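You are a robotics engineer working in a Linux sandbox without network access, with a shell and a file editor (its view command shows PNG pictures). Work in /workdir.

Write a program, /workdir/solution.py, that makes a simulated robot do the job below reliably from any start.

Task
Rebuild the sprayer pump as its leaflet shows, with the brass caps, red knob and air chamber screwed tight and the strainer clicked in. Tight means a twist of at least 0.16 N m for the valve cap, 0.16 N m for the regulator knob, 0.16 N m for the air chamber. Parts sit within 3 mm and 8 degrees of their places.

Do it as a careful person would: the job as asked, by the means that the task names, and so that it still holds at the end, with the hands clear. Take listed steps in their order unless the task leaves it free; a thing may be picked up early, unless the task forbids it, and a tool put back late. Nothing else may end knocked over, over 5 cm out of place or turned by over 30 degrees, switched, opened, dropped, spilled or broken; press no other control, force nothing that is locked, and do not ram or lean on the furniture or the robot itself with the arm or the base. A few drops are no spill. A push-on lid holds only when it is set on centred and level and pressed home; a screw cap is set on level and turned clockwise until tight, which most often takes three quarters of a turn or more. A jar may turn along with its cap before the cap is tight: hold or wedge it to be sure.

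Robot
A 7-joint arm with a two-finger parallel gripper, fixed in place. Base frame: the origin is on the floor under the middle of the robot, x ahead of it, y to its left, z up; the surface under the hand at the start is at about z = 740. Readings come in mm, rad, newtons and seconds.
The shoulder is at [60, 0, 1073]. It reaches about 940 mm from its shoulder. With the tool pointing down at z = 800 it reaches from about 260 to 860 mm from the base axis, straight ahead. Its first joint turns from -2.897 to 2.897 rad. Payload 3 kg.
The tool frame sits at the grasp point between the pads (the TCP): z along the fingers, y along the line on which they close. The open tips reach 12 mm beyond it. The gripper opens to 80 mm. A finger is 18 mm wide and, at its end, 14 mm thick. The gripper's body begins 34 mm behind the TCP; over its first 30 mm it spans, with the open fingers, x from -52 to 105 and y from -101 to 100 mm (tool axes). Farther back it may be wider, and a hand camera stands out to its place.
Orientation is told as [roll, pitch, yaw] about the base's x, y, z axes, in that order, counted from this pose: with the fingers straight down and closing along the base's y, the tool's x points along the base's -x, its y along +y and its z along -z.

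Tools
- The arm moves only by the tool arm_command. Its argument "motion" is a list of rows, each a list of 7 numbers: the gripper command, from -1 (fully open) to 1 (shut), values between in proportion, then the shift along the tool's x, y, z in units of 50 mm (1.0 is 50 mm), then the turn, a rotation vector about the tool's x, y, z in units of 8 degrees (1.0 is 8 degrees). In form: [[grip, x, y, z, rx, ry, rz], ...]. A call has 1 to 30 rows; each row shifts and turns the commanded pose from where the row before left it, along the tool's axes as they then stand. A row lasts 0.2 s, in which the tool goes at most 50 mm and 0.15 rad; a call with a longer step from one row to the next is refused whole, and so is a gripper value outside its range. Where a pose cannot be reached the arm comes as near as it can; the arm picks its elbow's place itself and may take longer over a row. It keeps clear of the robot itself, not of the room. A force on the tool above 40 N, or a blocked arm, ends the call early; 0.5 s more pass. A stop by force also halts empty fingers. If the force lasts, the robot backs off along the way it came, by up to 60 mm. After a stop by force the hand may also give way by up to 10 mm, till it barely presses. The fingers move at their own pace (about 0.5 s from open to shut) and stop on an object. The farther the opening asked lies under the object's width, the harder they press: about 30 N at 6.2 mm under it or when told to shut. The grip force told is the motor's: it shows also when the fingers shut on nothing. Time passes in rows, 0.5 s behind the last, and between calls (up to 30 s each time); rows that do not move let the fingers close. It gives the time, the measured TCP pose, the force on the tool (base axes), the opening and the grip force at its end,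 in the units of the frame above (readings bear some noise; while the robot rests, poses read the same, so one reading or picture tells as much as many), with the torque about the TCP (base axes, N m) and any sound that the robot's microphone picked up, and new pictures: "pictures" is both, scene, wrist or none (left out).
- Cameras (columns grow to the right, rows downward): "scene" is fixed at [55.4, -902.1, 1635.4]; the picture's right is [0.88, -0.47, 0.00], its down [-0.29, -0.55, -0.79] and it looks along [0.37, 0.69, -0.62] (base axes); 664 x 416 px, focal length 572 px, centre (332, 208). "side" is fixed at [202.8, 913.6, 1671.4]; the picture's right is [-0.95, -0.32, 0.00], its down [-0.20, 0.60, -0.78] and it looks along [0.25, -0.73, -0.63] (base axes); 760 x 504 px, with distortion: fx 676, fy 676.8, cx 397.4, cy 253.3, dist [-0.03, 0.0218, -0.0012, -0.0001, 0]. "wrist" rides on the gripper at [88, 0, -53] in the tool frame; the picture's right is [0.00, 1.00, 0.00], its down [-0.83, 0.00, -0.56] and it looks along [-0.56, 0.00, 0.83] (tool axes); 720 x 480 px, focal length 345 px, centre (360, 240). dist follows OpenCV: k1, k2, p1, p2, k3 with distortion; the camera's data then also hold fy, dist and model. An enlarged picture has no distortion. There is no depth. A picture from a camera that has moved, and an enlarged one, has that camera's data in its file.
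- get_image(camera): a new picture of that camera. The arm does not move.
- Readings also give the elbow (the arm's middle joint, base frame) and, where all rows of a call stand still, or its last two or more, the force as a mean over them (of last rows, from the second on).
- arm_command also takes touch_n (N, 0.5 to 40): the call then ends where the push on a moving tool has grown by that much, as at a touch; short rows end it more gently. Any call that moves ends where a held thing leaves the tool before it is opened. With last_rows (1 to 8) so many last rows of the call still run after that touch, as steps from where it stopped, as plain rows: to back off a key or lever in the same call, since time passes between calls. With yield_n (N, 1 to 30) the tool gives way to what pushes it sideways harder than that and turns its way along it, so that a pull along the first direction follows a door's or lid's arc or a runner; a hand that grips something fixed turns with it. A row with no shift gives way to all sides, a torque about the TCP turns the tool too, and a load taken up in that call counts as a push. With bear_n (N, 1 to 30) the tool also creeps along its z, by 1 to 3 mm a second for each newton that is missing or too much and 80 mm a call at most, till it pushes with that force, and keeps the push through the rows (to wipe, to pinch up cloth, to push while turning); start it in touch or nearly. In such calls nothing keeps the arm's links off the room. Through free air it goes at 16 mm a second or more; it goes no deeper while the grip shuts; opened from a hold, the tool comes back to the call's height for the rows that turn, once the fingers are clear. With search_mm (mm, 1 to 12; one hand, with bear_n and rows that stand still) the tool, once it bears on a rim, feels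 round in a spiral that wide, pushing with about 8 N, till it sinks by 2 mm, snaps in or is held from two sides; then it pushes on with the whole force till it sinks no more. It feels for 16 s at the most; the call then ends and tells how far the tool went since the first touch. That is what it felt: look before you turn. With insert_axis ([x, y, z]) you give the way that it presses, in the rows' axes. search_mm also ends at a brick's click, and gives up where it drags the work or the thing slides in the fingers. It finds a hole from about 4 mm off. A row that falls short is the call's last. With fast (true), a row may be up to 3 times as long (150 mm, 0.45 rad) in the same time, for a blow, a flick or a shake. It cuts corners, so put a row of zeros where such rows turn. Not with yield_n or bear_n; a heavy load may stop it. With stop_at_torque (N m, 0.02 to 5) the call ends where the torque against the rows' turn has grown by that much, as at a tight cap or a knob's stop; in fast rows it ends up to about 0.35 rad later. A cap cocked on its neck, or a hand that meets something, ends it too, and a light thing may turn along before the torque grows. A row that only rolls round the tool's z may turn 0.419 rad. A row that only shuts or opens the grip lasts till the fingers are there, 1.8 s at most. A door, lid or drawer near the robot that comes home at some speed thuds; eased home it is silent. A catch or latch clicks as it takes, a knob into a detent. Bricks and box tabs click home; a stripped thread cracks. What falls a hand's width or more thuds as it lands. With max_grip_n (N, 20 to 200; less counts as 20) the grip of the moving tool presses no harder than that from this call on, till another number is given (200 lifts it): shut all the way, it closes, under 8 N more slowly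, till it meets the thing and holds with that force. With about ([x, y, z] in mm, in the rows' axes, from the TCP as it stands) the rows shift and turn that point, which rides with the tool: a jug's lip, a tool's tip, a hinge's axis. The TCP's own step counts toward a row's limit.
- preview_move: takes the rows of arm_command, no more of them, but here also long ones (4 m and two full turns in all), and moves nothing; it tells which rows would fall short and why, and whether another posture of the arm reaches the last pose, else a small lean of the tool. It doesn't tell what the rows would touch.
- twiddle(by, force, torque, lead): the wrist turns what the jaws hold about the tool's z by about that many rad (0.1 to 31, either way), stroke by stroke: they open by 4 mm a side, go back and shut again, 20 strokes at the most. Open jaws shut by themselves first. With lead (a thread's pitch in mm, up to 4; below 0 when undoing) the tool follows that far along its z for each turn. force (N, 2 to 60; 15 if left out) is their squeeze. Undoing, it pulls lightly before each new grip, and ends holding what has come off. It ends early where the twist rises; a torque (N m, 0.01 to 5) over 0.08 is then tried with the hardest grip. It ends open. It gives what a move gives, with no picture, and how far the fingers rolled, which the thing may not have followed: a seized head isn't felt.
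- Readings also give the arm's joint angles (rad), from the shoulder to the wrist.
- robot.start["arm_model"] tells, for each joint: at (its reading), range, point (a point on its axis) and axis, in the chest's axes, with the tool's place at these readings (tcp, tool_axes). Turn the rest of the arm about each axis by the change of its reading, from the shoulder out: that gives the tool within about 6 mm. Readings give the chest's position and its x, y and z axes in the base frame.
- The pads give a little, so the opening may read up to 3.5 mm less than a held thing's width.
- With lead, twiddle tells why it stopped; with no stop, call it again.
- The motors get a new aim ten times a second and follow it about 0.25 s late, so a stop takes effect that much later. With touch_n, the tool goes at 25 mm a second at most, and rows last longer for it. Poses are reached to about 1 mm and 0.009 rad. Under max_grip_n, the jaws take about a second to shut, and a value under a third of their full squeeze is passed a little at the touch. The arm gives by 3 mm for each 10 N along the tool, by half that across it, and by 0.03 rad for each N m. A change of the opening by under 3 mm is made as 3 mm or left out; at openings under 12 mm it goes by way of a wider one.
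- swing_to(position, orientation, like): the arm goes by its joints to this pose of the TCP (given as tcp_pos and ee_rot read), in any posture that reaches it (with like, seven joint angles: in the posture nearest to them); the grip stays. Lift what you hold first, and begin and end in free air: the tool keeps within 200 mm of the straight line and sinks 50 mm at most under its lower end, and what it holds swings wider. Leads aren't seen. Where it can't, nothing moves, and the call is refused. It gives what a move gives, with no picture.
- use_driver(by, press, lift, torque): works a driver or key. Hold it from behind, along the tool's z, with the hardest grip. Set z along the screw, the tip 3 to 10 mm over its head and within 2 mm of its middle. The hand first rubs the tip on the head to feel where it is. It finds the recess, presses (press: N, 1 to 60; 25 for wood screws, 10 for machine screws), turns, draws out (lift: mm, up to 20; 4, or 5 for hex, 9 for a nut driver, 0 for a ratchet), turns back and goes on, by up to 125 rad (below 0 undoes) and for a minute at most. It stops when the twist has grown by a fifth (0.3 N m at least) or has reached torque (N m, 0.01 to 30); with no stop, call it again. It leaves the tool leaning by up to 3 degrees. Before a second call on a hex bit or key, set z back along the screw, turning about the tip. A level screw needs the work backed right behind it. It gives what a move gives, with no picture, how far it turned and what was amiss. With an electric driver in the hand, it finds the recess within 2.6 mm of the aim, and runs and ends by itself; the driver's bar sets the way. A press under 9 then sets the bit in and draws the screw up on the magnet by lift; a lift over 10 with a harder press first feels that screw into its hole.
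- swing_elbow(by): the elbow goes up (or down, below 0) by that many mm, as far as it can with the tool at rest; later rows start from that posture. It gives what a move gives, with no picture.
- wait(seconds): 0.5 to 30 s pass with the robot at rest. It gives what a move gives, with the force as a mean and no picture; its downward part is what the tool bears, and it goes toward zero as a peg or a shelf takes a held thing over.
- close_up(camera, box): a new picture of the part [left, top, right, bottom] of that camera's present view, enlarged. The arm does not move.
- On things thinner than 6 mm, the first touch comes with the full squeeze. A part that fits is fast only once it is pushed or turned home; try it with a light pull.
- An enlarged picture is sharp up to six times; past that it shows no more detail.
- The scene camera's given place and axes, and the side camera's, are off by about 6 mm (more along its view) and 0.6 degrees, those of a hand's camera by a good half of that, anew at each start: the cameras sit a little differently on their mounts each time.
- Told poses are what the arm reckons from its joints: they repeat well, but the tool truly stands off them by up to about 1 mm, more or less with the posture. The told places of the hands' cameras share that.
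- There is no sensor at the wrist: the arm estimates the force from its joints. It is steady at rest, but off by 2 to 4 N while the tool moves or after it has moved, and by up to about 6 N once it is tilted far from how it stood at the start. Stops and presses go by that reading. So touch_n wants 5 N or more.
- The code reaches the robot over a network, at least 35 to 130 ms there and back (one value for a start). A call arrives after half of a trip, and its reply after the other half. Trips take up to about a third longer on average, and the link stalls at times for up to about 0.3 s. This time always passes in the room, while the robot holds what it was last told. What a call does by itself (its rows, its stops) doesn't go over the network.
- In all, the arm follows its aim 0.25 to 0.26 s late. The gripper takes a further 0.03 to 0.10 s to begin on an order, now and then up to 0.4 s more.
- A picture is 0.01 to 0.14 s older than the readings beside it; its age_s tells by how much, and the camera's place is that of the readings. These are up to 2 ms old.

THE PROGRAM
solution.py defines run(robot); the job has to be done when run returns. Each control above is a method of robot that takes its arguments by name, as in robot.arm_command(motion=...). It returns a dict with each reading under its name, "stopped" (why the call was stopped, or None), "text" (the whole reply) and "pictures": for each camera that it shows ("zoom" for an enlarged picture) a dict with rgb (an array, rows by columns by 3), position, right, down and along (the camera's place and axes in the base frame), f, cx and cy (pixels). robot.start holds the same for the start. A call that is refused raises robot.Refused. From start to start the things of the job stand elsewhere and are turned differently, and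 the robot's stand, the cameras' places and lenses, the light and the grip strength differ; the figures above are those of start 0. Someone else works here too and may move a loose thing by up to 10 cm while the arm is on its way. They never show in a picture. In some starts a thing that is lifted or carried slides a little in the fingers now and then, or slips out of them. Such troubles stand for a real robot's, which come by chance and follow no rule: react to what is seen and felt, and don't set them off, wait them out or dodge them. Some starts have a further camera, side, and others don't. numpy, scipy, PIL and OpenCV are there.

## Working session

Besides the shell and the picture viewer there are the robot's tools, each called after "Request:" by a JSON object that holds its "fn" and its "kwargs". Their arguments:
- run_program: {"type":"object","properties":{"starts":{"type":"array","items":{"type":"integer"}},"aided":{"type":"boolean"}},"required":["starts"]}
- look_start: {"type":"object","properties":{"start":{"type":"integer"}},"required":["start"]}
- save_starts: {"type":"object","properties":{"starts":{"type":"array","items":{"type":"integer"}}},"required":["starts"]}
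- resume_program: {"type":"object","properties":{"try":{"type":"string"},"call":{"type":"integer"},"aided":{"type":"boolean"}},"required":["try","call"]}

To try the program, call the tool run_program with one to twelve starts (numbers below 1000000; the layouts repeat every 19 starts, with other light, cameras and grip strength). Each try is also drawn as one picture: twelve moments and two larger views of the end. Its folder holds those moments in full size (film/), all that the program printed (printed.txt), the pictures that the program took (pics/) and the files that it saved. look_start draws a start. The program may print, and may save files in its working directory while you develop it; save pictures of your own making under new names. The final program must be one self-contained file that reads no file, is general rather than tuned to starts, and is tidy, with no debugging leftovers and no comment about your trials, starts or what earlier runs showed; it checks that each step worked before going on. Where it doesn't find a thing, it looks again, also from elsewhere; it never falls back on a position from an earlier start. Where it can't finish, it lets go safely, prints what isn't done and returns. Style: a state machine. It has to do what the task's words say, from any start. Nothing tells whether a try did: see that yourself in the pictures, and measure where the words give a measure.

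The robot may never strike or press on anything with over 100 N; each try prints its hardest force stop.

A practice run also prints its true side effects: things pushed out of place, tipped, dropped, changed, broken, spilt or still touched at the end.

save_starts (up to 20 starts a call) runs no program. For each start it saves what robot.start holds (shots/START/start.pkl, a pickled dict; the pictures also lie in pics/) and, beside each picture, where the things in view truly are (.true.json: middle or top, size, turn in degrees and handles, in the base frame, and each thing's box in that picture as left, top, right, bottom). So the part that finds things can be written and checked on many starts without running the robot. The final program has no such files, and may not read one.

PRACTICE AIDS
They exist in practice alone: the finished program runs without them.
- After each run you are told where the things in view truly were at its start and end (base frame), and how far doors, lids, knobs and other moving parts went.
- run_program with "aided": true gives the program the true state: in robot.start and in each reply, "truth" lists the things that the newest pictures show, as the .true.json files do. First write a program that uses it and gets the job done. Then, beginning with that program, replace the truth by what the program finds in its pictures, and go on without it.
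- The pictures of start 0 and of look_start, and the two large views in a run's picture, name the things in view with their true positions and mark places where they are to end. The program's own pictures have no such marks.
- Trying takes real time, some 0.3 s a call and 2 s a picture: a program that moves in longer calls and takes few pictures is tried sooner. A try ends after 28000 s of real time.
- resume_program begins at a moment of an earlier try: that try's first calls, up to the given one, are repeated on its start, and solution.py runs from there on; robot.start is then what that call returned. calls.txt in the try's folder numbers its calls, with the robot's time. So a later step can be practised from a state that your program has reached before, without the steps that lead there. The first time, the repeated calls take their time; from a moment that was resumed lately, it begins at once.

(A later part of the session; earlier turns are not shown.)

Request:
{"fn": "run_program", "kwargs": {"starts": [125,126,127,128,129,130,131,132,133,134,135,136]}}

```text
start 125: the program ran to its end; ended at 1835 s after 973 calls; force stops 1, the hardest at 56 N; side effects: none; picture: runs/070_start125/film.png
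truly, at the start (base frame, mm): valve seat middle [903.0, 147.0, 744.0], turned -120.0 degrees; valve ball middle [506.0, -162.0, 748.0], turned -151.0 degrees; valve seat middle [766.0, -244.0, 744.0], turned -132.0 degrees; valve ball middle [725.0, -84.0, 748.0], turned -117.0 degrees; valve seat middle [721.0, 182.0, 744.0], turned 31.0 degrees; valve ball middle [461.0, -73.0, 748.0], turned 160.0 degrees; valve seat middle [779.0, 88.0, 744.0], turned -112.0 degrees; valve ball middle [674.0, -48.0, 748.0], turned -90.0 degrees; valve cage middle [734.0, -4.0, 751.0], turned -24.0 degrees; valve cage middle [496.0, 128.0, 751.0], turned -52.0 degrees; valve cage middle [467.0, -121.0, 751.0], turned -31.0 degrees; regulator plunger middle [585.0, 160.0, 754.0], turned -144.0 degrees; regulator spring middle [709.0, 111.0, 751.0], turned 35.0 degrees; sealing ring middle [680.0, -385.0, 757.0], turned -90.0 degrees; valve cap middle [582.0, -482.0, 751.0], turned -118.0 degrees; valve cap middle [749.0, -493.0, 751.0], turned -143.0 degrees
truly, at the end (base frame, mm): valve seat middle [698.0, -138.0, 766.0], turned -85.0 degrees; valve ball middle [630.0, -146.0, 776.0], turned -155.0 degrees; valve seat middle [630.0, -146.0, 766.0], turned -129.0 degrees; valve seat middle [630.0, -274.0, 766.0], turned 36.0 degrees; valve ball middle [630.0, -274.0, 776.0], turned 130.0 degrees; valve seat middle [630.0, -210.0, 766.0], turned -115.0 degrees; valve ball middle [698.0, -138.0, 776.0], turned -91.0 degrees; valve cage middle [630.0, -209.0, 782.0], turned -24.0 degrees; valve cage middle [630.0, -274.0, 782.0], turned -55.0 degrees; valve cage middle [630.0, -146.0, 782.0], turned -29.0 degrees; regulator plunger middle [697.0, -138.0, 798.0], turned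 -143.0 degrees; regulator spring middle [697.0, -139.0, 805.0], turned 34.0 degrees; sealing ring middle [697.0, -210.0, 777.0], turned -94.0 degrees; valve cap middle [630.0, -146.0, 786.0], turned -109.0 degrees; valve cap middle [630.0, -274.0, 786.0], turned -152.0 degrees; valve cap middle [630.0, -210.0, 786.0], turned 86.0 degrees
put_down: stopped in row 4: the force on the tool passed its limit at 56 N (the readings are from after the stop); the commanded pose is now the measured one
the valve ball is not where it was

start 126: the program ran to its end; ended at 1633 s after 901 calls; force stops 1, the hardest at 40 N; side effects: none; picture: runs/070_start126/film.png
truly, at the start (base frame, mm): valve seat middle [584.0, 111.0, 744.0], turned 57.0 degrees; valve ball middle [597.0, 209.0, 748.0], turned 127.0 degrees; valve seat middle [594.0, 460.0, 744.0], turned 70.0 degrees; valve ball middle [492.0, 342.0, 748.0], turned -88.0 degrees; valve seat middle [578.0, 391.0, 744.0], turned 144.0 degrees; valve ball middle [539.0, 411.0, 748.0], turned 99.0 degrees; valve seat middle [642.0, 460.0, 744.0], turned 83.0 degrees; valve ball middle [495.0, 381.0, 748.0], turned -155.0 degrees; valve cage middle [580.0, 283.0, 751.0], turned -131.0 degrees; valve cage middle [778.0, 257.0, 751.0], turned -148.0 degrees; valve cage middle [760.0, 44.0, 751.0], turned 120.0 degrees; regulator plunger middle [776.0, 206.0, 754.0], turned -75.0 degrees; regulator spring middle [665.0, 213.0, 751.0], turned 15.0 degrees; sealing ring middle [680.0, -85.0, 757.0], turned -90.0 degrees; valve cap middle [669.0, -283.0, 751.0], turned -75.0 degrees; valve cap middle [525.0, 77.0, 751.0], turned -23.0 degrees
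truly, at the end (base frame, mm): valve seat middle [698.0, 162.0, 766.0], turned 53.0 degrees; valve ball middle [698.0, 162.0, 776.0], turned 81.0 degrees; valve seat middle [630.0, 154.0, 766.0], turned 59.0 degrees; valve ball middle [630.0, 26.0, 776.0], turned -101.0 degrees; valve seat middle [630.0, 26.0, 766.0], turned 137.0 degrees; valve ball middle [630.0, 154.0, 776.0], turned 98.0 degrees; valve seat middle [630.0, 90.0, 766.0], turned 87.0 degrees; valve ball middle [630.0, 90.0, 776.0], turned -176.0 degrees; valve cage middle [630.0, 154.0, 782.0], turned -135.0 degrees; valve cage middle [630.0, 90.0, 782.0], turned -148.0 degrees; valve cage middle [630.0, 26.0, 782.0], turned 118.0 degrees; regulator plunger middle [699.0, 163.0, 798.0], turned -80.0 degrees; regulator spring middle [699.0, 163.0, 805.0], turned 10.0 degrees; sealing ring middle [698.0, 90.0, 777.0], turned -80.0 degrees; valve cap middle [630.0, 90.0, 786.0], turned -80.0 degrees; valve cap middle [630.0, 154.0, 786.0], turned -27.0 degrees
screw: stopped in row 4: the force on the tool passed its limit at 40 N (the readings are from after the stop); the commanded pose is now the measured one
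the regulator knob is not home

start 127: the program ran to its end; ended at 1828 s after 943 calls; force stops 0; side effects: none; picture: runs/070_start127/film.png
truly, at the start (base frame, mm): valve seat middle [537.0, -218.0, 744.0], turned -120.0 degrees; valve ball middle [777.0, -370.0, 748.0], turned 141.0 degrees; valve seat middle [394.0, -409.0, 744.0], turned -113.0 degrees; valve ball middle [583.0, -127.0, 748.0], turned 42.0 degrees; valve seat middle [687.0, -368.0, 744.0], turned -95.0 degrees; valve ball middle [619.0, -490.0, 748.0], turned -168.0 degrees; valve seat middle [343.0, -248.0, 744.0], turned -180.0 degrees; valve ball middle [591.0, -388.0, 748.0], turned 104.0 degrees; valve cage middle [469.0, -610.0, 751.0], turned 104.0 degrees; valve cage middle [702.0, -153.0, 751.0], turned 167.0 degrees; valve cage middle [650.0, -450.0, 751.0], turned -7.0 degrees; regulator plunger middle [573.0, -503.0, 754.0], turned 128.0 degrees; regulator spring middle [715.0, -418.0, 751.0], turned 127.0 degrees; sealing ring middle [350.0, -612.0, 757.0], turned -135.0 degrees; valve cap middle [331.0, -357.0, 751.0], turned -178.0 degrees; valve cap middle [263.0, -490.0, 751.0], turned -95.0 degrees
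truly, at the end (base frame, mm): valve seat middle [393.0, -498.0, 766.0], turned -137.0 degrees; valve ball middle [537.0, -450.0, 776.0], turned 165.0 degrees; valve seat middle [537.0, -450.0, 766.0], turned -116.0 degrees; valve ball middle [484.0, -407.0, 776.0], turned 62.0 degrees; valve seat middle [484.0, -407.0, 766.0], turned -108.0 degrees; valve ball middle [438.0, -453.0, 776.0], turned -172.0 degrees; valve seat middle [438.0, -453.0, 766.0], turned -178.0 degrees; valve ball middle [393.0, -498.0, 776.0], turned 120.0 degrees; valve cage middle [394.0, -498.0, 782.0], turned 104.0 degrees; valve cage middle [438.0, -452.0, 782.0], turned 159.0 degrees; valve cage middle [484.0, -407.0, 782.0], turned -14.0 degrees; regulator plunger middle [538.0, -450.0, 798.0], turned 126.0 degrees; regulator spring middle [538.0, -450.0, 805.0], turned 127.0 degrees; sealing ring middle [487.0, -501.0, 777.0], turned -130.0 degrees; valve cap middle [484.0, -407.0, 786.0], turned 178.0 degrees; valve cap middle [438.0, -453.0, 786.0], turned -107.0 degrees

start 128: the program ran to its end; ended at 1742 s after 946 calls; force stops 0; side effects: none; picture: runs/070_start128/film.png
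truly, at the start (base frame, mm): valve seat middle [702.0, 326.0, 744.0], turned 23.0 degrees; valve ball middle [752.0, 413.0, 748.0], turned -99.0 degrees; valve seat middle [511.0, 198.0, 744.0], turned 79.0 degrees; valve ball middle [579.0, 96.0, 748.0], turned -35.0 degrees; valve seat middle [847.0, 316.0, 744.0], turned 66.0 degrees; valve ball middle [507.0, 379.0, 748.0], turned -69.0 degrees; valve seat middle [474.0, 439.0, 744.0], turned 154.0 degrees; valve ball middle [786.0, -14.0, 748.0], turned -166.0 degrees; valve cage middle [756.0, 308.0, 751.0], turned -124.0 degrees; valve cage middle [805.0, 349.0, 751.0], turned -93.0 degrees; valve cage middle [557.0, 172.0, 751.0], turned 179.0 degrees; regulator plunger middle [514.0, 9.0, 754.0], turned -58.0 degrees; regulator spring middle [754.0, 99.0, 751.0], turned 86.0 degrees; sealing ring middle [680.0, -135.0, 757.0], turned -90.0 degrees; valve cap middle [744.0, 190.0, 751.0], turned -176.0 degrees; valve cap middle [624.0, -286.0, 751.0], turned -57.0 degrees
truly, at the end (base frame, mm): valve seat middle [630.0, 104.0, 766.0], turned 29.0 degrees; valve ball middle [698.0, 112.0, 776.0], turned -87.0 degrees; valve seat middle [630.0, 40.0, 766.0], turned 82.0 degrees; valve ball middle [631.0, -24.0, 776.0], turned 65.0 degrees; valve seat middle [698.0, 112.0, 766.0], turned 55.0 degrees; valve ball middle [630.0, 104.0, 776.0], turned -72.0 degrees; valve seat middle [631.0, -24.0, 766.0], turned -143.0 degrees; valve ball middle [630.0, 40.0, 776.0], turned -43.0 degrees; valve cage middle [631.0, 40.0, 782.0], turned -124.0 degrees; valve cage middle [630.0, -24.0, 782.0], turned -91.0 degrees; valve cage middle [630.0, 104.0, 782.0], turned 171.0 degrees; regulator plunger middle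 [697.0, 113.0, 798.0], turned -62.0 degrees; regulator spring middle [697.0, 114.0, 805.0], turned 88.0 degrees; sealing ring middle [698.0, 41.0, 777.0], turned -84.0 degrees; valve cap middle [630.0, 104.0, 786.0], turned -180.0 degrees; valve cap middle [630.0, -24.0, 786.0], turned -62.0 degrees
the valve ball seems to have been moved
the sealing ring seems to have been moved

start 129: the program ran to its end; ended at 1642 s after 896 calls; force stops 0; side effects: none; picture: runs/070_start129/film.png
truly, at the start (base frame, mm): valve seat middle [621.0, -277.0, 744.0], turned -56.0 degrees; valve ball middle [552.0, 115.0, 748.0], turned 169.0 degrees; valve seat middle [512.0, 161.0, 744.0], turned -114.0 degrees; valve ball middle [742.0, 57.0, 748.0], turned -86.0 degrees; valve seat middle [737.0, 211.0, 744.0], turned -71.0 degrees; valve ball middle [596.0, 200.0, 748.0], turned 60.0 degrees; valve seat middle [538.0, 314.0, 744.0], turned 32.0 degrees; valve ball middle [820.0, -50.0, 748.0], turned -114.0 degrees; valve cage middle [587.0, 251.0, 751.0], turned -132.0 degrees; valve cage middle [407.0, 137.0, 751.0], turned 88.0 degrees; valve cage middle [535.0, -24.0, 751.0], turned -25.0 degrees; regulator plunger middle [557.0, 96.0, 754.0], turned 56.0 degrees; regulator spring middle [716.0, 331.0, 751.0], turned -144.0 degrees; sealing ring middle [680.0, -235.0, 757.0], turned -90.0 degrees; valve cap middle [504.0, -131.0, 751.0], turned -163.0 degrees; valve cap middle [784.0, -293.0, 751.0], turned 12.0 degrees
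truly, at the end (base frame, mm): valve seat middle [698.0, 12.0, 766.0], turned -44.0 degrees; valve ball middle [630.0, -60.0, 776.0], turned 163.0 degrees; valve seat middle [630.0, -60.0, 766.0], turned -133.0 degrees; valve ball middle [630.0, -124.0, 776.0], turned -81.0 degrees; valve seat middle [630.0, 4.0, 766.0], turned -84.0 degrees; valve ball middle [630.0, 4.0, 776.0], turned 64.0 degrees; valve seat middle [630.0, -124.0, 766.0], turned 27.0 degrees; valve ball middle [698.0, 12.0, 776.0], turned 7.0 degrees; valve cage middle [630.0, 4.0, 782.0], turned -137.0 degrees; valve cage middle [630.0, -60.0, 782.0], turned 80.0 degrees; valve cage middle [630.0, -124.0, 782.0], turned -24.0 degrees; regulator plunger middle [699.0, 12.0, 798.0], turned 59.0 degrees; regulator spring middle [700.0, 11.0, 805.0], turned -150.0 degrees; sealing ring middle [698.0, -60.0, 777.0], turned -86.0 degrees; valve cap middle [630.0, -124.0, 786.0], turned -159.0 degrees; valve cap middle [630.0, -60.0, 786.0], turned -2.0 degrees

start 130: the program ran to its end; ended at 1753 s after 942 calls; force stops 0; side effects: none; picture: runs/070_start130/film.png
truly, at the start (base frame, mm): valve seat middle [691.0, 161.0, 744.0], turned -30.0 degrees; valve ball middle [515.0, 209.0, 748.0], turned 28.0 degrees; valve seat middle [762.0, 145.0, 744.0], turned -149.0 degrees; valve ball middle [745.0, 56.0, 748.0], turned -62.0 degrees; valve seat middle [563.0, 9.0, 744.0], turned 148.0 degrees; valve ball middle [535.0, 164.0, 748.0], turned -123.0 degrees; valve seat middle [706.0, 259.0, 744.0], turned -69.0 degrees; valve ball middle [605.0, 162.0, 748.0], turned -170.0 degrees; valve cage middle [772.0, 266.0, 751.0], turned -172.0 degrees; valve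 cage middle [746.0, 317.0, 751.0], turned 171.0 degrees; valve cage middle [765.0, 201.0, 751.0], turned -66.0 degrees; regulator plunger middle [797.0, 52.0, 754.0], turned 81.0 degrees; regulator spring middle [442.0, 219.0, 751.0], turned -109.0 degrees; sealing ring middle [680.0, -235.0, 757.0], turned -90.0 degrees; valve cap middle [508.0, -8.0, 751.0], turned 21.0 degrees; valve cap middle [577.0, -200.0, 751.0], turned -115.0 degrees
truly, at the end (base frame, mm): valve seat middle [630.0, 4.0, 766.0], turned -32.0 degrees; valve ball middle [630.0, -60.0, 776.0], turned 44.0 degrees; valve seat middle [698.0, 12.0, 766.0], turned -150.0 degrees; valve seat middle [630.0, -124.0, 766.0], turned 146.0 degrees; valve ball middle [630.0, 4.0, 776.0], turned -118.0 degrees; valve seat middle [630.0, -60.0, 766.0], turned -87.0 degrees; valve ball middle [630.0, -124.0, 776.0], turned -175.0 degrees; valve cage middle [630.0, 4.0, 782.0], turned -172.0 degrees; valve cage middle [630.0, -124.0, 782.0], turned 164.0 degrees; valve cage middle [630.0, -60.0, 782.0], turned -68.0 degrees; regulator plunger middle [699.0, 12.0, 798.0], turned 90.0 degrees; regulator spring middle [699.0, 13.0, 805.0], turned -108.0 degrees; sealing ring middle [697.0, -61.0, 777.0], turned -86.0 degrees; valve cap middle [630.0, 4.0, 786.0], turned 22.0 degrees; valve cap middle [630.0, -60.0, 786.0], turned -89.0 degrees; valve cap middle [630.0, -124.0, 786.0], turned 156.0 degrees
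the valve seat seems to have been moved
the valve seat is not where it was
put_down: the part has slipped out of the fingers

start 131: the program ran to its end; ended at 1917 s after 1027 calls; force stops 0; side effects: none; picture: runs/070_start131/film.png
truly, at the start (base frame, mm): valve seat middle [536.0, 213.0, 744.0], turned 10.0 degrees; valve ball middle [779.0, 206.0, 748.0], turned 66.0 degrees; valve seat middle [565.0, -114.0, 744.0], turned -72.0 degrees; valve ball middle [563.0, 284.0, 748.0], turned 114.0 degrees; valve seat middle [709.0, 223.0, 744.0], turned -167.0 degrees; valve ball middle [569.0, -208.0, 748.0], turned 158.0 degrees; valve seat middle [532.0, -14.0, 744.0], turned 84.0 degrees; valve ball middle [826.0, 362.0, 748.0], turned 98.0 degrees; valve cage middle [642.0, 375.0, 751.0], turned 38.0 degrees; valve cage middle [776.0, 92.0, 751.0], turned -4.0 degrees; valve cage middle [428.0, 55.0, 751.0], turned -47.0 degrees; regulator plunger middle [755.0, -155.0, 754.0], turned -29.0 degrees; regulator spring middle [733.0, 287.0, 751.0], turned 95.0 degrees; sealing ring middle [680.0, -185.0, 757.0], turned -90.0 degrees; valve cap middle [785.0, -354.0, 751.0], turned -75.0 degrees; valve cap middle [572.0, -353.0, 751.0], turned -93.0 degrees
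truly, at the end (base frame, mm): valve seat middle [698.0, 62.0, 766.0], turned -9.0 degrees; valve ball middle [630.0, -74.0, 776.0], turned 71.0 degrees; valve seat middle [630.0, -74.0, 766.0], turned -78.0 degrees; valve ball middle [630.0, 54.0, 776.0], turned 112.0 degrees; valve seat middle [630.0, 54.0, 766.0], turned -170.0 degrees; valve ball middle [630.0, -10.0, 776.0], turned -61.0 degrees; valve seat middle [630.0, -10.0, 766.0], turned 92.0 degrees; valve ball middle [698.0, 62.0, 776.0], turned 111.0 degrees; valve cage middle [630.0, -10.0, 782.0], turned 35.0 degrees; valve cage middle [630.0, 54.0, 782.0], turned -6.0 degrees; valve cage middle [630.0, -74.0, 782.0], turned -54.0 degrees; regulator plunger middle [699.0, 63.0, 798.0], turned -16.0 degrees; regulator spring middle [699.0, 63.0, 805.0], turned 86.0 degrees; sealing ring middle [698.0, -9.0, 777.0], turned -85.0 degrees; valve cap middle [630.0, -74.0, 786.0], turned -84.0 degrees; valve cap middle [630.0, 54.0, 786.0], turned -93.0 degrees
insert: the part has slipped out of the fingers
the regulator plunger is not where it was

start 132: the program ran to its end; ended at 1653 s after 884 calls; force stops 0; side effects: none; picture: runs/070_start132/film.png
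truly, at the start (base frame, mm): valve seat middle [538.0, -155.0, 744.0], turned -10.0 degrees; valve ball middle [603.0, 174.0, 748.0], turned -47.0 degrees; valve seat middle [774.0, 57.0, 744.0], turned 98.0 degrees; valve ball middle [773.0, 271.0, 748.0], turned 166.0 degrees; valve seat middle [750.0, 252.0, 744.0], turned 72.0 degrees; valve ball middle [578.0, 3.0, 748.0], turned -123.0 degrees; valve seat middle [438.0, 209.0, 744.0], turned -95.0 degrees; valve ball middle [735.0, 209.0, 748.0], turned 33.0 degrees; valve cage middle [814.0, 242.0, 751.0], turned 22.0 degrees; valve cage middle [567.0, 109.0, 751.0], turned -47.0 degrees; valve cage middle [859.0, 246.0, 751.0], turned -4.0 degrees; regulator plunger middle [600.0, 287.0, 754.0], turned -162.0 degrees; regulator spring middle [591.0, 226.0, 751.0], turned -8.0 degrees; sealing ring middle [680.0, -285.0, 757.0], turned -90.0 degrees; valve cap middle [509.0, -63.0, 751.0], turned -169.0 degrees; valve cap middle [585.0, -485.0, 751.0], turned -165.0 degrees
truly, at the end (base frame, mm): valve seat middle [698.0, -38.0, 766.0], turned 2.0 degrees; valve ball middle [630.0, -110.0, 776.0], turned -34.0 degrees; valve seat middle [630.0, -110.0, 766.0], turned 85.0 degrees; valve ball middle [698.0, -38.0, 776.0], turned -32.0 degrees; valve seat middle [630.0, -46.0, 766.0], turned 61.0 degrees; valve ball middle [630.0, -174.0, 776.0], turned -131.0 degrees; valve seat middle [630.0, -174.0, 766.0], turned -97.0 degrees; valve ball middle [630.0, -46.0, 776.0], turned -133.0 degrees; valve cage middle [630.0, -110.0, 782.0], turned -16.0 degrees; valve cage middle [630.0, -46.0, 782.0], turned -53.0 degrees; valve cage middle [630.0, -174.0, 782.0], turned -18.0 degrees; regulator plunger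 middle [699.0, -38.0, 798.0], turned -163.0 degrees; regulator spring middle [699.0, -38.0, 805.0], turned -14.0 degrees; sealing ring middle [698.0, -110.0, 777.0], turned -86.0 degrees; valve cap middle [630.0, -110.0, 786.0], turned 170.0 degrees; valve cap middle [630.0, -174.0, 786.0], turned -157.0 degrees

start 133: the program ran to its end; ended at 1713 s after 928 calls; force stops 0; side effects: none; picture: runs/070_start133/film.png
truly, at the start (base frame, mm): valve seat middle [767.0, -125.0, 744.0], turned 46.0 degrees; valve ball middle [550.0, 207.0, 748.0], turned 165.0 degrees; valve seat middle [826.0, 132.0, 744.0], turned 154.0 degrees; valve ball middle [587.0, 209.0, 748.0], turned -107.0 degrees; valve seat middle [747.0, -66.0, 744.0], turned 153.0 degrees; valve ball middle [572.0, 274.0, 748.0], turned -109.0 degrees; valve seat middle [775.0, 20.0, 744.0], turned -170.0 degrees; valve ball middle [541.0, 237.0, 748.0], turned -92.0 degrees; valve cage middle [421.0, 131.0, 751.0], turned 94.0 degrees; valve cage middle [700.0, 39.0, 751.0], turned 45.0 degrees; valve cage middle [410.0, -8.0, 751.0], turned -4.0 degrees; regulator plunger middle [779.0, 258.0, 754.0], turned -142.0 degrees; regulator spring middle [777.0, 125.0, 751.0], turned 44.0 degrees; sealing ring middle [680.0, -285.0, 757.0], turned -90.0 degrees; valve cap middle [491.0, -37.0, 751.0], turned -106.0 degrees; valve cap middle [774.0, -218.0, 751.0], turned -17.0 degrees
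truly, at the end (base frame, mm): valve seat middle [630.0, -46.0, 766.0], turned 39.0 degrees; valve ball middle [698.0, -38.0, 776.0], turned 142.0 degrees; valve seat middle [698.0, -38.0, 766.0], turned 129.0 degrees; valve ball middle [630.0, -46.0, 776.0], turned -98.0 degrees; valve seat middle [630.0, -174.0, 766.0], turned 148.0 degrees; valve ball middle [630.0, -110.0, 776.0], turned -118.0 degrees; valve seat middle [630.0, -110.0, 766.0], turned -171.0 degrees; valve ball middle [630.0, -174.0, 776.0], turned 161.0 degrees; valve cage middle [631.0, -110.0, 782.0], turned 93.0 degrees; valve cage middle [630.0, -174.0, 782.0], turned 45.0 degrees; valve cage middle [630.0, -46.0, 782.0], turned -8.0 degrees; regulator plunger middle [698.0, -39.0, 798.0], turned -133.0 degrees; regulator spring middle [699.0, -40.0, 805.0], turned 59.0 degrees; sealing ring middle [699.0, -110.0, 777.0], turned -87.0 degrees; valve cap middle [630.0, -110.0, 786.0], turned -78.0 degrees; valve cap middle [630.0, -46.0, 786.0], turned -15.0 degrees
the air chamber seems to have been moved

start 134: the program ran to its end; ended at 1614 s after 887 calls; force stops 0; side effects: none; picture: runs/070_start134/film.png
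truly, at the start (base frame, mm): valve seat middle [771.0, -71.0, 744.0], turned -114.0 degrees; valve ball middle [563.0, -47.0, 748.0], turned -172.0 degrees; valve seat middle [419.0, 44.0, 744.0], turned 174.0 degrees; valve ball middle [589.0, 7.0, 748.0], turned -68.0 degrees; valve seat middle [530.0, 82.0, 744.0], turned -44.0 degrees; valve ball middle [751.0, 96.0, 748.0], turned -59.0 degrees; valve seat middle [542.0, 7.0, 744.0], turned -37.0 degrees; valve ball middle [790.0, 38.0, 748.0], turned -165.0 degrees; valve cage middle [855.0, 156.0, 751.0], turned -94.0 degrees; valve cage middle [474.0, 115.0, 751.0], turned 44.0 degrees; valve cage middle [680.0, 288.0, 751.0], turned 35.0 degrees; regulator plunger middle [572.0, 182.0, 754.0], turned -167.0 degrees; regulator spring middle [505.0, 237.0, 751.0], turned 53.0 degrees; sealing ring middle [680.0, -285.0, 757.0], turned -90.0 degrees; valve cap middle [509.0, -466.0, 751.0], turned 65.0 degrees; valve cap middle [543.0, -124.0, 751.0], turned -45.0 degrees
truly, at the end (base frame, mm): valve seat middle [698.0, -38.0, 766.0], turned -127.0 degrees; valve ball middle [630.0, -45.0, 776.0], turned -59.0 degrees; valve seat middle [630.0, -45.0, 766.0], turned 160.0 degrees; valve ball middle [630.0, -110.0, 776.0], turned -59.0 degrees; valve seat middle [630.0, -110.0, 766.0], turned -29.0 degrees; valve ball middle [630.0, -174.0, 776.0], turned 131.0 degrees; valve seat middle [630.0, -174.0, 766.0], turned -47.0 degrees; valve ball middle [698.0, -38.0, 776.0], turned -34.0 degrees; valve cage middle [630.0, -174.0, 782.0], turned -102.0 degrees; valve cage middle [630.0, -46.0, 782.0], turned 44.0 degrees; valve cage middle [630.0, -109.0, 782.0], turned 31.0 degrees; regulator plunger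 middle [699.0, -37.0, 798.0], turned -172.0 degrees; regulator spring middle [699.0, -37.0, 805.0], turned 53.0 degrees; sealing ring middle [698.0, -110.0, 777.0], turned -87.0 degrees; valve cap middle [630.0, -174.0, 786.0], turned 66.0 degrees; valve cap middle [630.0, -46.0, 786.0], turned -44.0 degrees

start 135: the program ran to its end; ended at 1710 s after 940 calls; force stops 1, the hardest at 40 N; side effects: none; picture: runs/070_start135/film.png
truly, at the start (base frame, mm): valve seat middle [721.0, 135.0, 744.0], turned 44.0 degrees; valve ball middle [674.0, 290.0, 748.0], turned -156.0 degrees; valve seat middle [446.0, 274.0, 744.0], turned 29.0 degrees; valve ball middle [596.0, 79.0, 748.0], turned -104.0 degrees; valve seat middle [784.0, -187.0, 744.0], turned 1.0 degrees; valve ball middle [789.0, 137.0, 748.0], turned -64.0 degrees; valve seat middle [781.0, 14.0, 744.0], turned -69.0 degrees; valve ball middle [510.0, -112.0, 748.0], turned -174.0 degrees; valve cage middle [794.0, 84.0, 751.0], turned -11.0 degrees; valve cage middle [523.0, 37.0, 751.0], turned -146.0 degrees; valve cage middle [750.0, 218.0, 751.0], turned -66.0 degrees; regulator plunger middle [469.0, -38.0, 754.0], turned -124.0 degrees; regulator spring middle [729.0, 342.0, 751.0], turned -114.0 degrees; sealing ring middle [680.0, -235.0, 757.0], turned -90.0 degrees; valve cap middle [539.0, -29.0, 751.0], turned -73.0 degrees; valve cap middle [578.0, -242.0, 751.0], turned 147.0 degrees
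truly, at the end (base frame, mm): valve seat middle [630.0, 4.0, 766.0], turned 33.0 degrees; valve ball middle [630.0, 4.0, 776.0], turned -161.0 degrees; valve seat middle [630.0, -124.0, 766.0], turned 18.0 degrees; valve ball middle [698.0, 12.0, 776.0], turned -100.0 degrees; valve seat middle [630.0, -60.0, 766.0], turned 5.0 degrees; valve ball middle [630.0, -60.0, 776.0], turned -55.0 degrees; valve seat middle [698.0, 12.0, 766.0], turned -56.0 degrees; valve ball middle [630.0, -124.0, 776.0], turned -156.0 degrees; valve cage middle [630.0, 4.0, 782.0], turned -17.0 degrees; valve cage middle [630.0, -60.0, 782.0], turned -146.0 degrees; valve cage middle [630.0, -124.0, 782.0], turned -154.0 degrees; regulator plunger middle [699.0, 12.0, 798.0], turned -122.0 degrees; regulator spring middle [700.0, 11.0, 805.0], turned -121.0 degrees; sealing ring middle [698.0, -60.0, 777.0], turned -86.0 degrees; valve cap middle [630.0, 4.0, 786.0], turned -67.0 degrees; valve cap middle [630.0, -60.0, 786.0], turned 136.0 degrees
insert: the part has slipped out of the fingers

start 136: the program ran to its end; ended at 1778 s after 950 calls; force stops 0; side effects: none; picture: runs/070_start136/film.png
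truly, at the start (base frame, mm): valve seat middle [773.0, 160.0, 744.0], turned 31.0 degrees; valve ball middle [815.0, 173.0, 748.0], turned -99.0 degrees; valve seat middle [504.0, 234.0, 744.0], turned 92.0 degrees; valve ball middle [581.0, 80.0, 748.0], turned 84.0 degrees; valve seat middle [729.0, 104.0, 744.0], turned -14.0 degrees; valve ball middle [753.0, 208.0, 748.0], turned -89.0 degrees; valve seat middle [745.0, 2.0, 744.0], turned 7.0 degrees; valve ball middle [595.0, 196.0, 748.0], turned 127.0 degrees; valve cage middle [852.0, 282.0, 751.0], turned 21.0 degrees; valve cage middle [421.0, 200.0, 751.0], turned -167.0 degrees; valve cage middle [528.0, 39.0, 751.0], turned 25.0 degrees; regulator plunger middle [460.0, -66.0, 754.0], turned -89.0 degrees; regulator spring middle [617.0, 310.0, 751.0], turned -137.0 degrees; sealing ring middle [680.0, -235.0, 757.0], turned -90.0 degrees; valve cap middle [786.0, -121.0, 751.0], turned 120.0 degrees; valve cap middle [857.0, -309.0, 751.0], turned -4.0 degrees
truly, at the end (base frame, mm): valve seat middle [630.0, 4.0, 766.0], turned 28.0 degrees; valve ball middle [698.0, 12.0, 776.0], turned -96.0 degrees; valve seat middle [630.0, -124.0, 766.0], turned 92.0 degrees; valve ball middle [630.0, -124.0, 776.0], turned 77.0 degrees; valve seat middle [630.0, -60.0, 766.0], turned -17.0 degrees; valve ball middle [630.0, -60.0, 776.0], turned -87.0 degrees; valve seat middle [698.0, 12.0, 766.0], turned 4.0 degrees; valve ball middle [630.0, 4.0, 776.0], turned 38.0 degrees; valve cage middle [630.0, -124.0, 782.0], turned 8.0 degrees; valve cage middle [630.0, -59.0, 782.0], turned -180.0 degrees; valve cage middle [630.0, 4.0, 782.0], turned 20.0 degrees; regulator plunger middle [698.0, 13.0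, 798.0], turned -87.0 degrees; regulator spring middle [699.0, 13.0, 805.0], turned -147.0 degrees; sealing ring middle [698.0, -60.0, 777.0], turned -85.0 degrees; valve cap middle [630.0, 4.0, 786.0], turned 121.0 degrees; valve cap middle [630.0, -124.0, 786.0], turned 16.0 degrees
insert: the part has slipped out of the fingers
```

```bash
cd /workdir; cat dev/endpics.py; for s in $(seq 125 136); do echo "== $s: $(cat runs/070_start$s/printed.txt | cut -c1-110 | tr '\n' '|')"; done; ls runs/070_start125 runs/070_start125/film; python dev/endpics.py 070
```

```text
import sys,glob,cv2,numpy as np
ims=[]
for d in sorted(glob.glob(f'runs/{sys.argv[1]}_start*')):
    im=cv2.imread(d+'/film.png')[600:1000,660:1260].copy()
    im=cv2.resize(im,(480,320),interpolation=cv2.INTER_AREA)
    cv2.putText(im,d.split('start')[1],(5,25),0,0.9,(255,255,255),2); ims.append(im)
while len(ims)%4: ims.append(np.zeros_like(ims[0]))
cv2.imwrite('dev/m.png',np.vstack([np.hstack(ims[i:i+4]) for i in range(0,len(ims),4)]))
== 125: put_down: stopped in row 4: the force on the tool passed its limit at 56 N (the readings are from after the st|the valve ball is not where it was|
== 126: screw: stopped in row 4: the force on the tool passed its limit at 40 N (the readings are from after the stop)|the regulator knob is not home|
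== 127: 
== 128: the valve ball seems to have been moved|the sealing ring seems to have been moved|
== 129: 
== 130: the valve seat seems to have been moved|the valve seat is not where it was|put_down: the part has slipped out of the fingers|
== 131: insert: the part has slipped out of the fingers|the regulator plunger is not where it was|
== 132: 
== 133: the air chamber seems to have been moved|
== 134: 
== 135: insert: the part has slipped out of the fingers|
== 136: insert: the part has slipped out of the fingers|
runs/070_start125:
calls.txt
film
film.png
pics
printed.txt
solution.py

runs/070_start125/film:
00_0s.png
01_65s.png
02_104s.png
03_185s.png
04_293s.png
05_404s.png
06_631s.png
07_837s.png
08_1032s.png
09_1275s.png
10_1497s.png
11_1835s.png
```

View /workdir/dev/m.png

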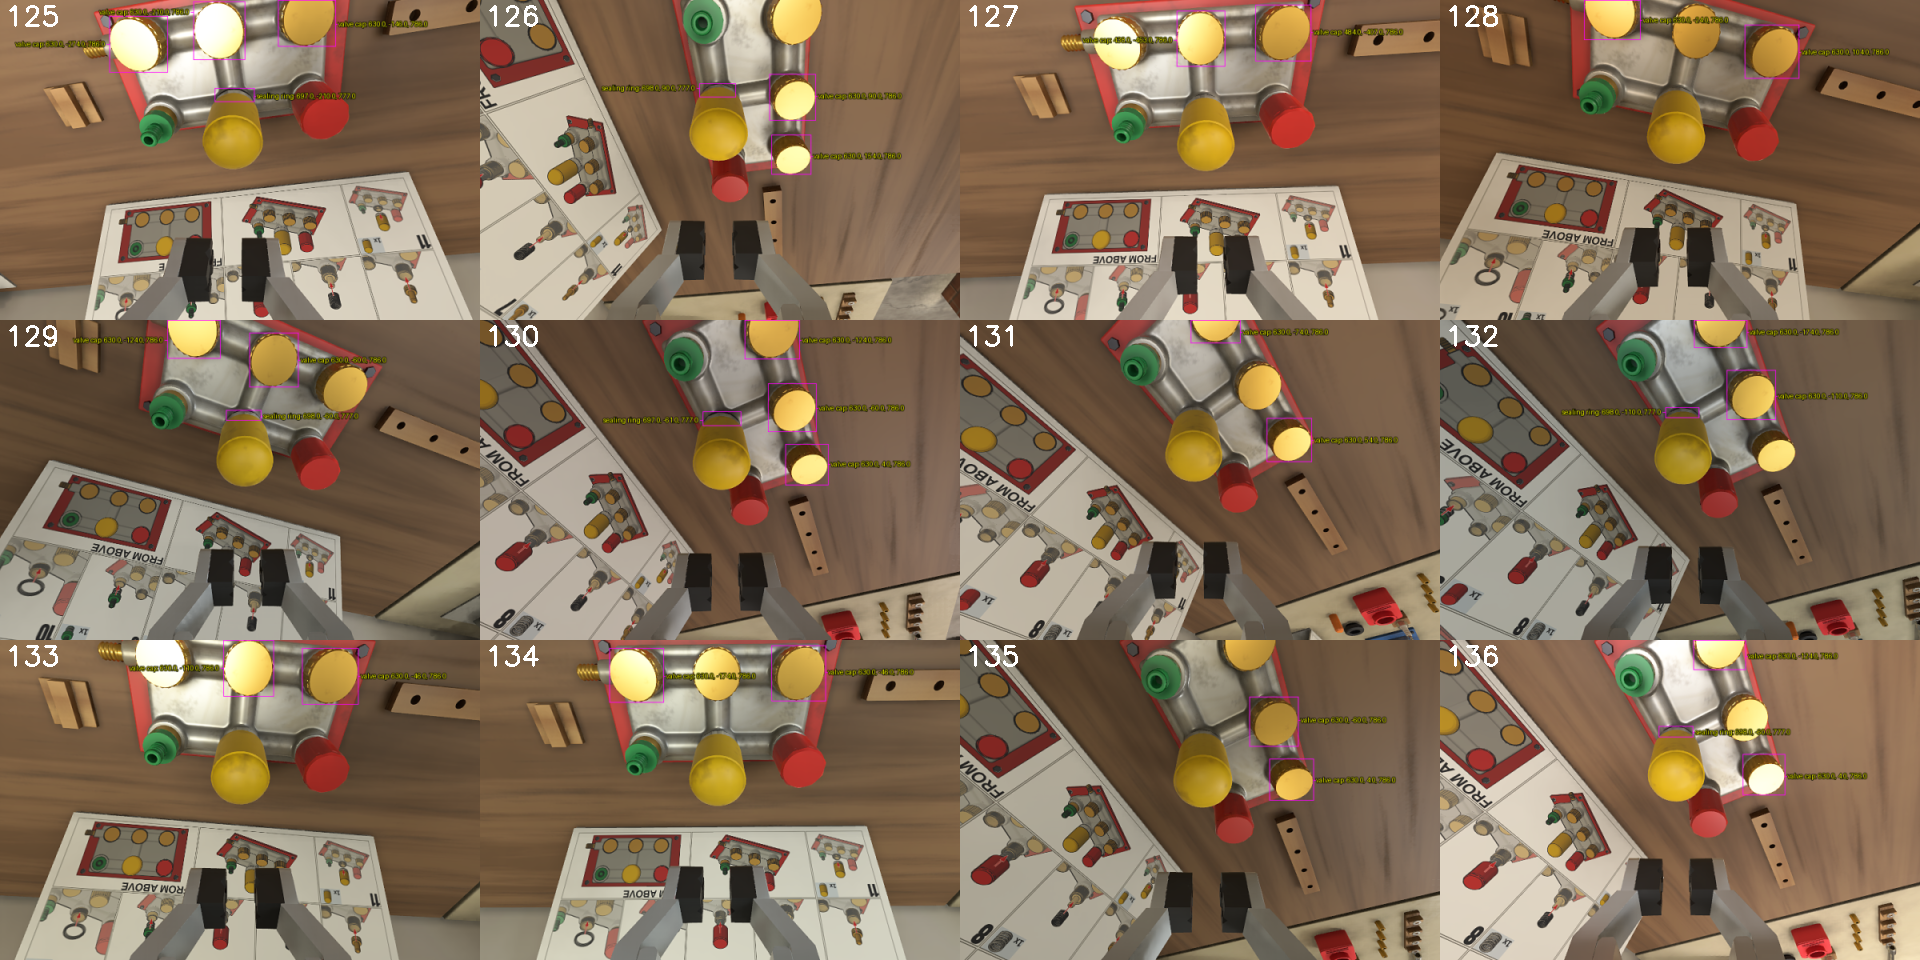

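```bash
cd /workdir && head -3 runs/070_start125/calls.txt | cut -c1-300; grep -n -i -E "limit|force|left" runs/070_start125/calls.txt | head -5 | cut -c1-300; ls runs/070_start125/pics | wc -l; ls runs/070_start125/pics | head -8; ls runs/070_start125/pics | grep true | head -3; du -sh runs; df -h . | tail -1
```

```text
1 0.9 s arm_command
2 1.7 s swing_to
3 9.1 s arm_command
228
000_scene.json
000_scene.png
000_side.json
000_side.png
000_wrist.json
000_wrist.png
006_zoom.json
006_zoom.png
5.1G	runs
/dev/vda        252G  6.7G   75G   9% /
```

View /workdir/runs/070_start125/film.png

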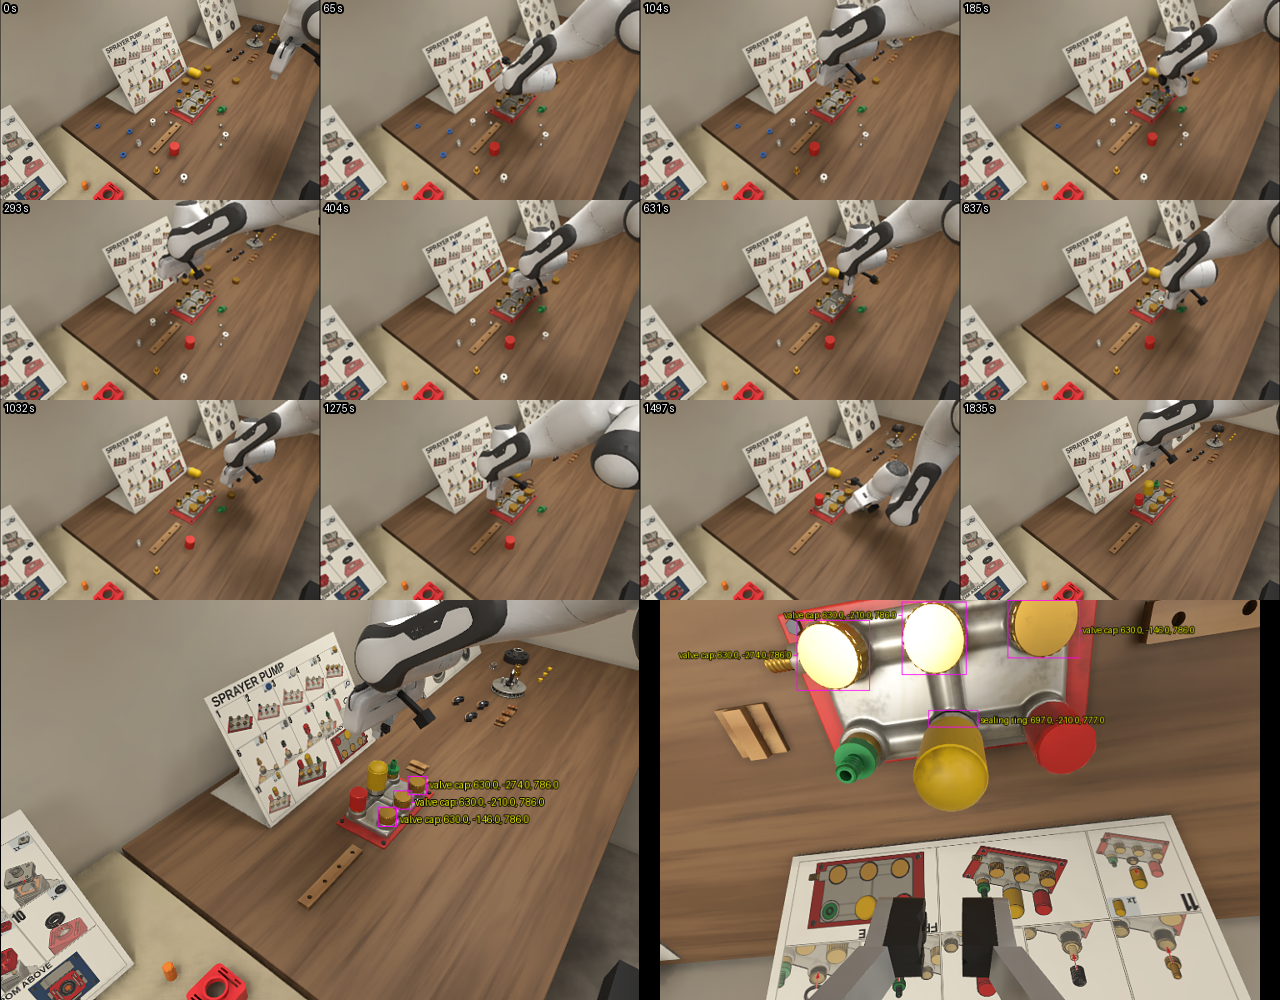

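```bash
cd /workdir && cat > dev/sheet.py <<'E'
import sys,glob,cv2,numpy as np
d,a,b=sys.argv[1],int(sys.argv[2]),int(sys.argv[3]); W=int(sys.argv[4]) if len(sys.argv)>4 else 180
F=sorted(glob.glob(f'runs/{d}/pics/*.png'),key=lambda f:int(f.split('/')[-1].split('_')[0]))[a:b]
ims=[]
for f in F:
    im=cv2.imread(f); s=min(W/im.shape[1],W*0.8/im.shape[0]); im=cv2.resize(im,None,fx=s,fy=s,interpolation=cv2.INTER_AREA)
    c=np.zeros((int(W*0.8)+1,W+1,3),np.uint8); c[:im.shape[0],:im.shape[1]]=im
    cv2.putText(c,f.split('/')[-1][:5],(2,12),0,0.45,(0,255,255),1); ims.append(c)
n=1620//W
while len(ims)%n: ims.append(np.zeros_like(ims[0]))
cv2.imwrite('dev/m.png',np.vstack([np.hstack(ims[i:i+n]) for i in range(0,len(ims),n)]))
E
python dev/sheet.py 070_start125 33 78
```

```text
(no output)
```

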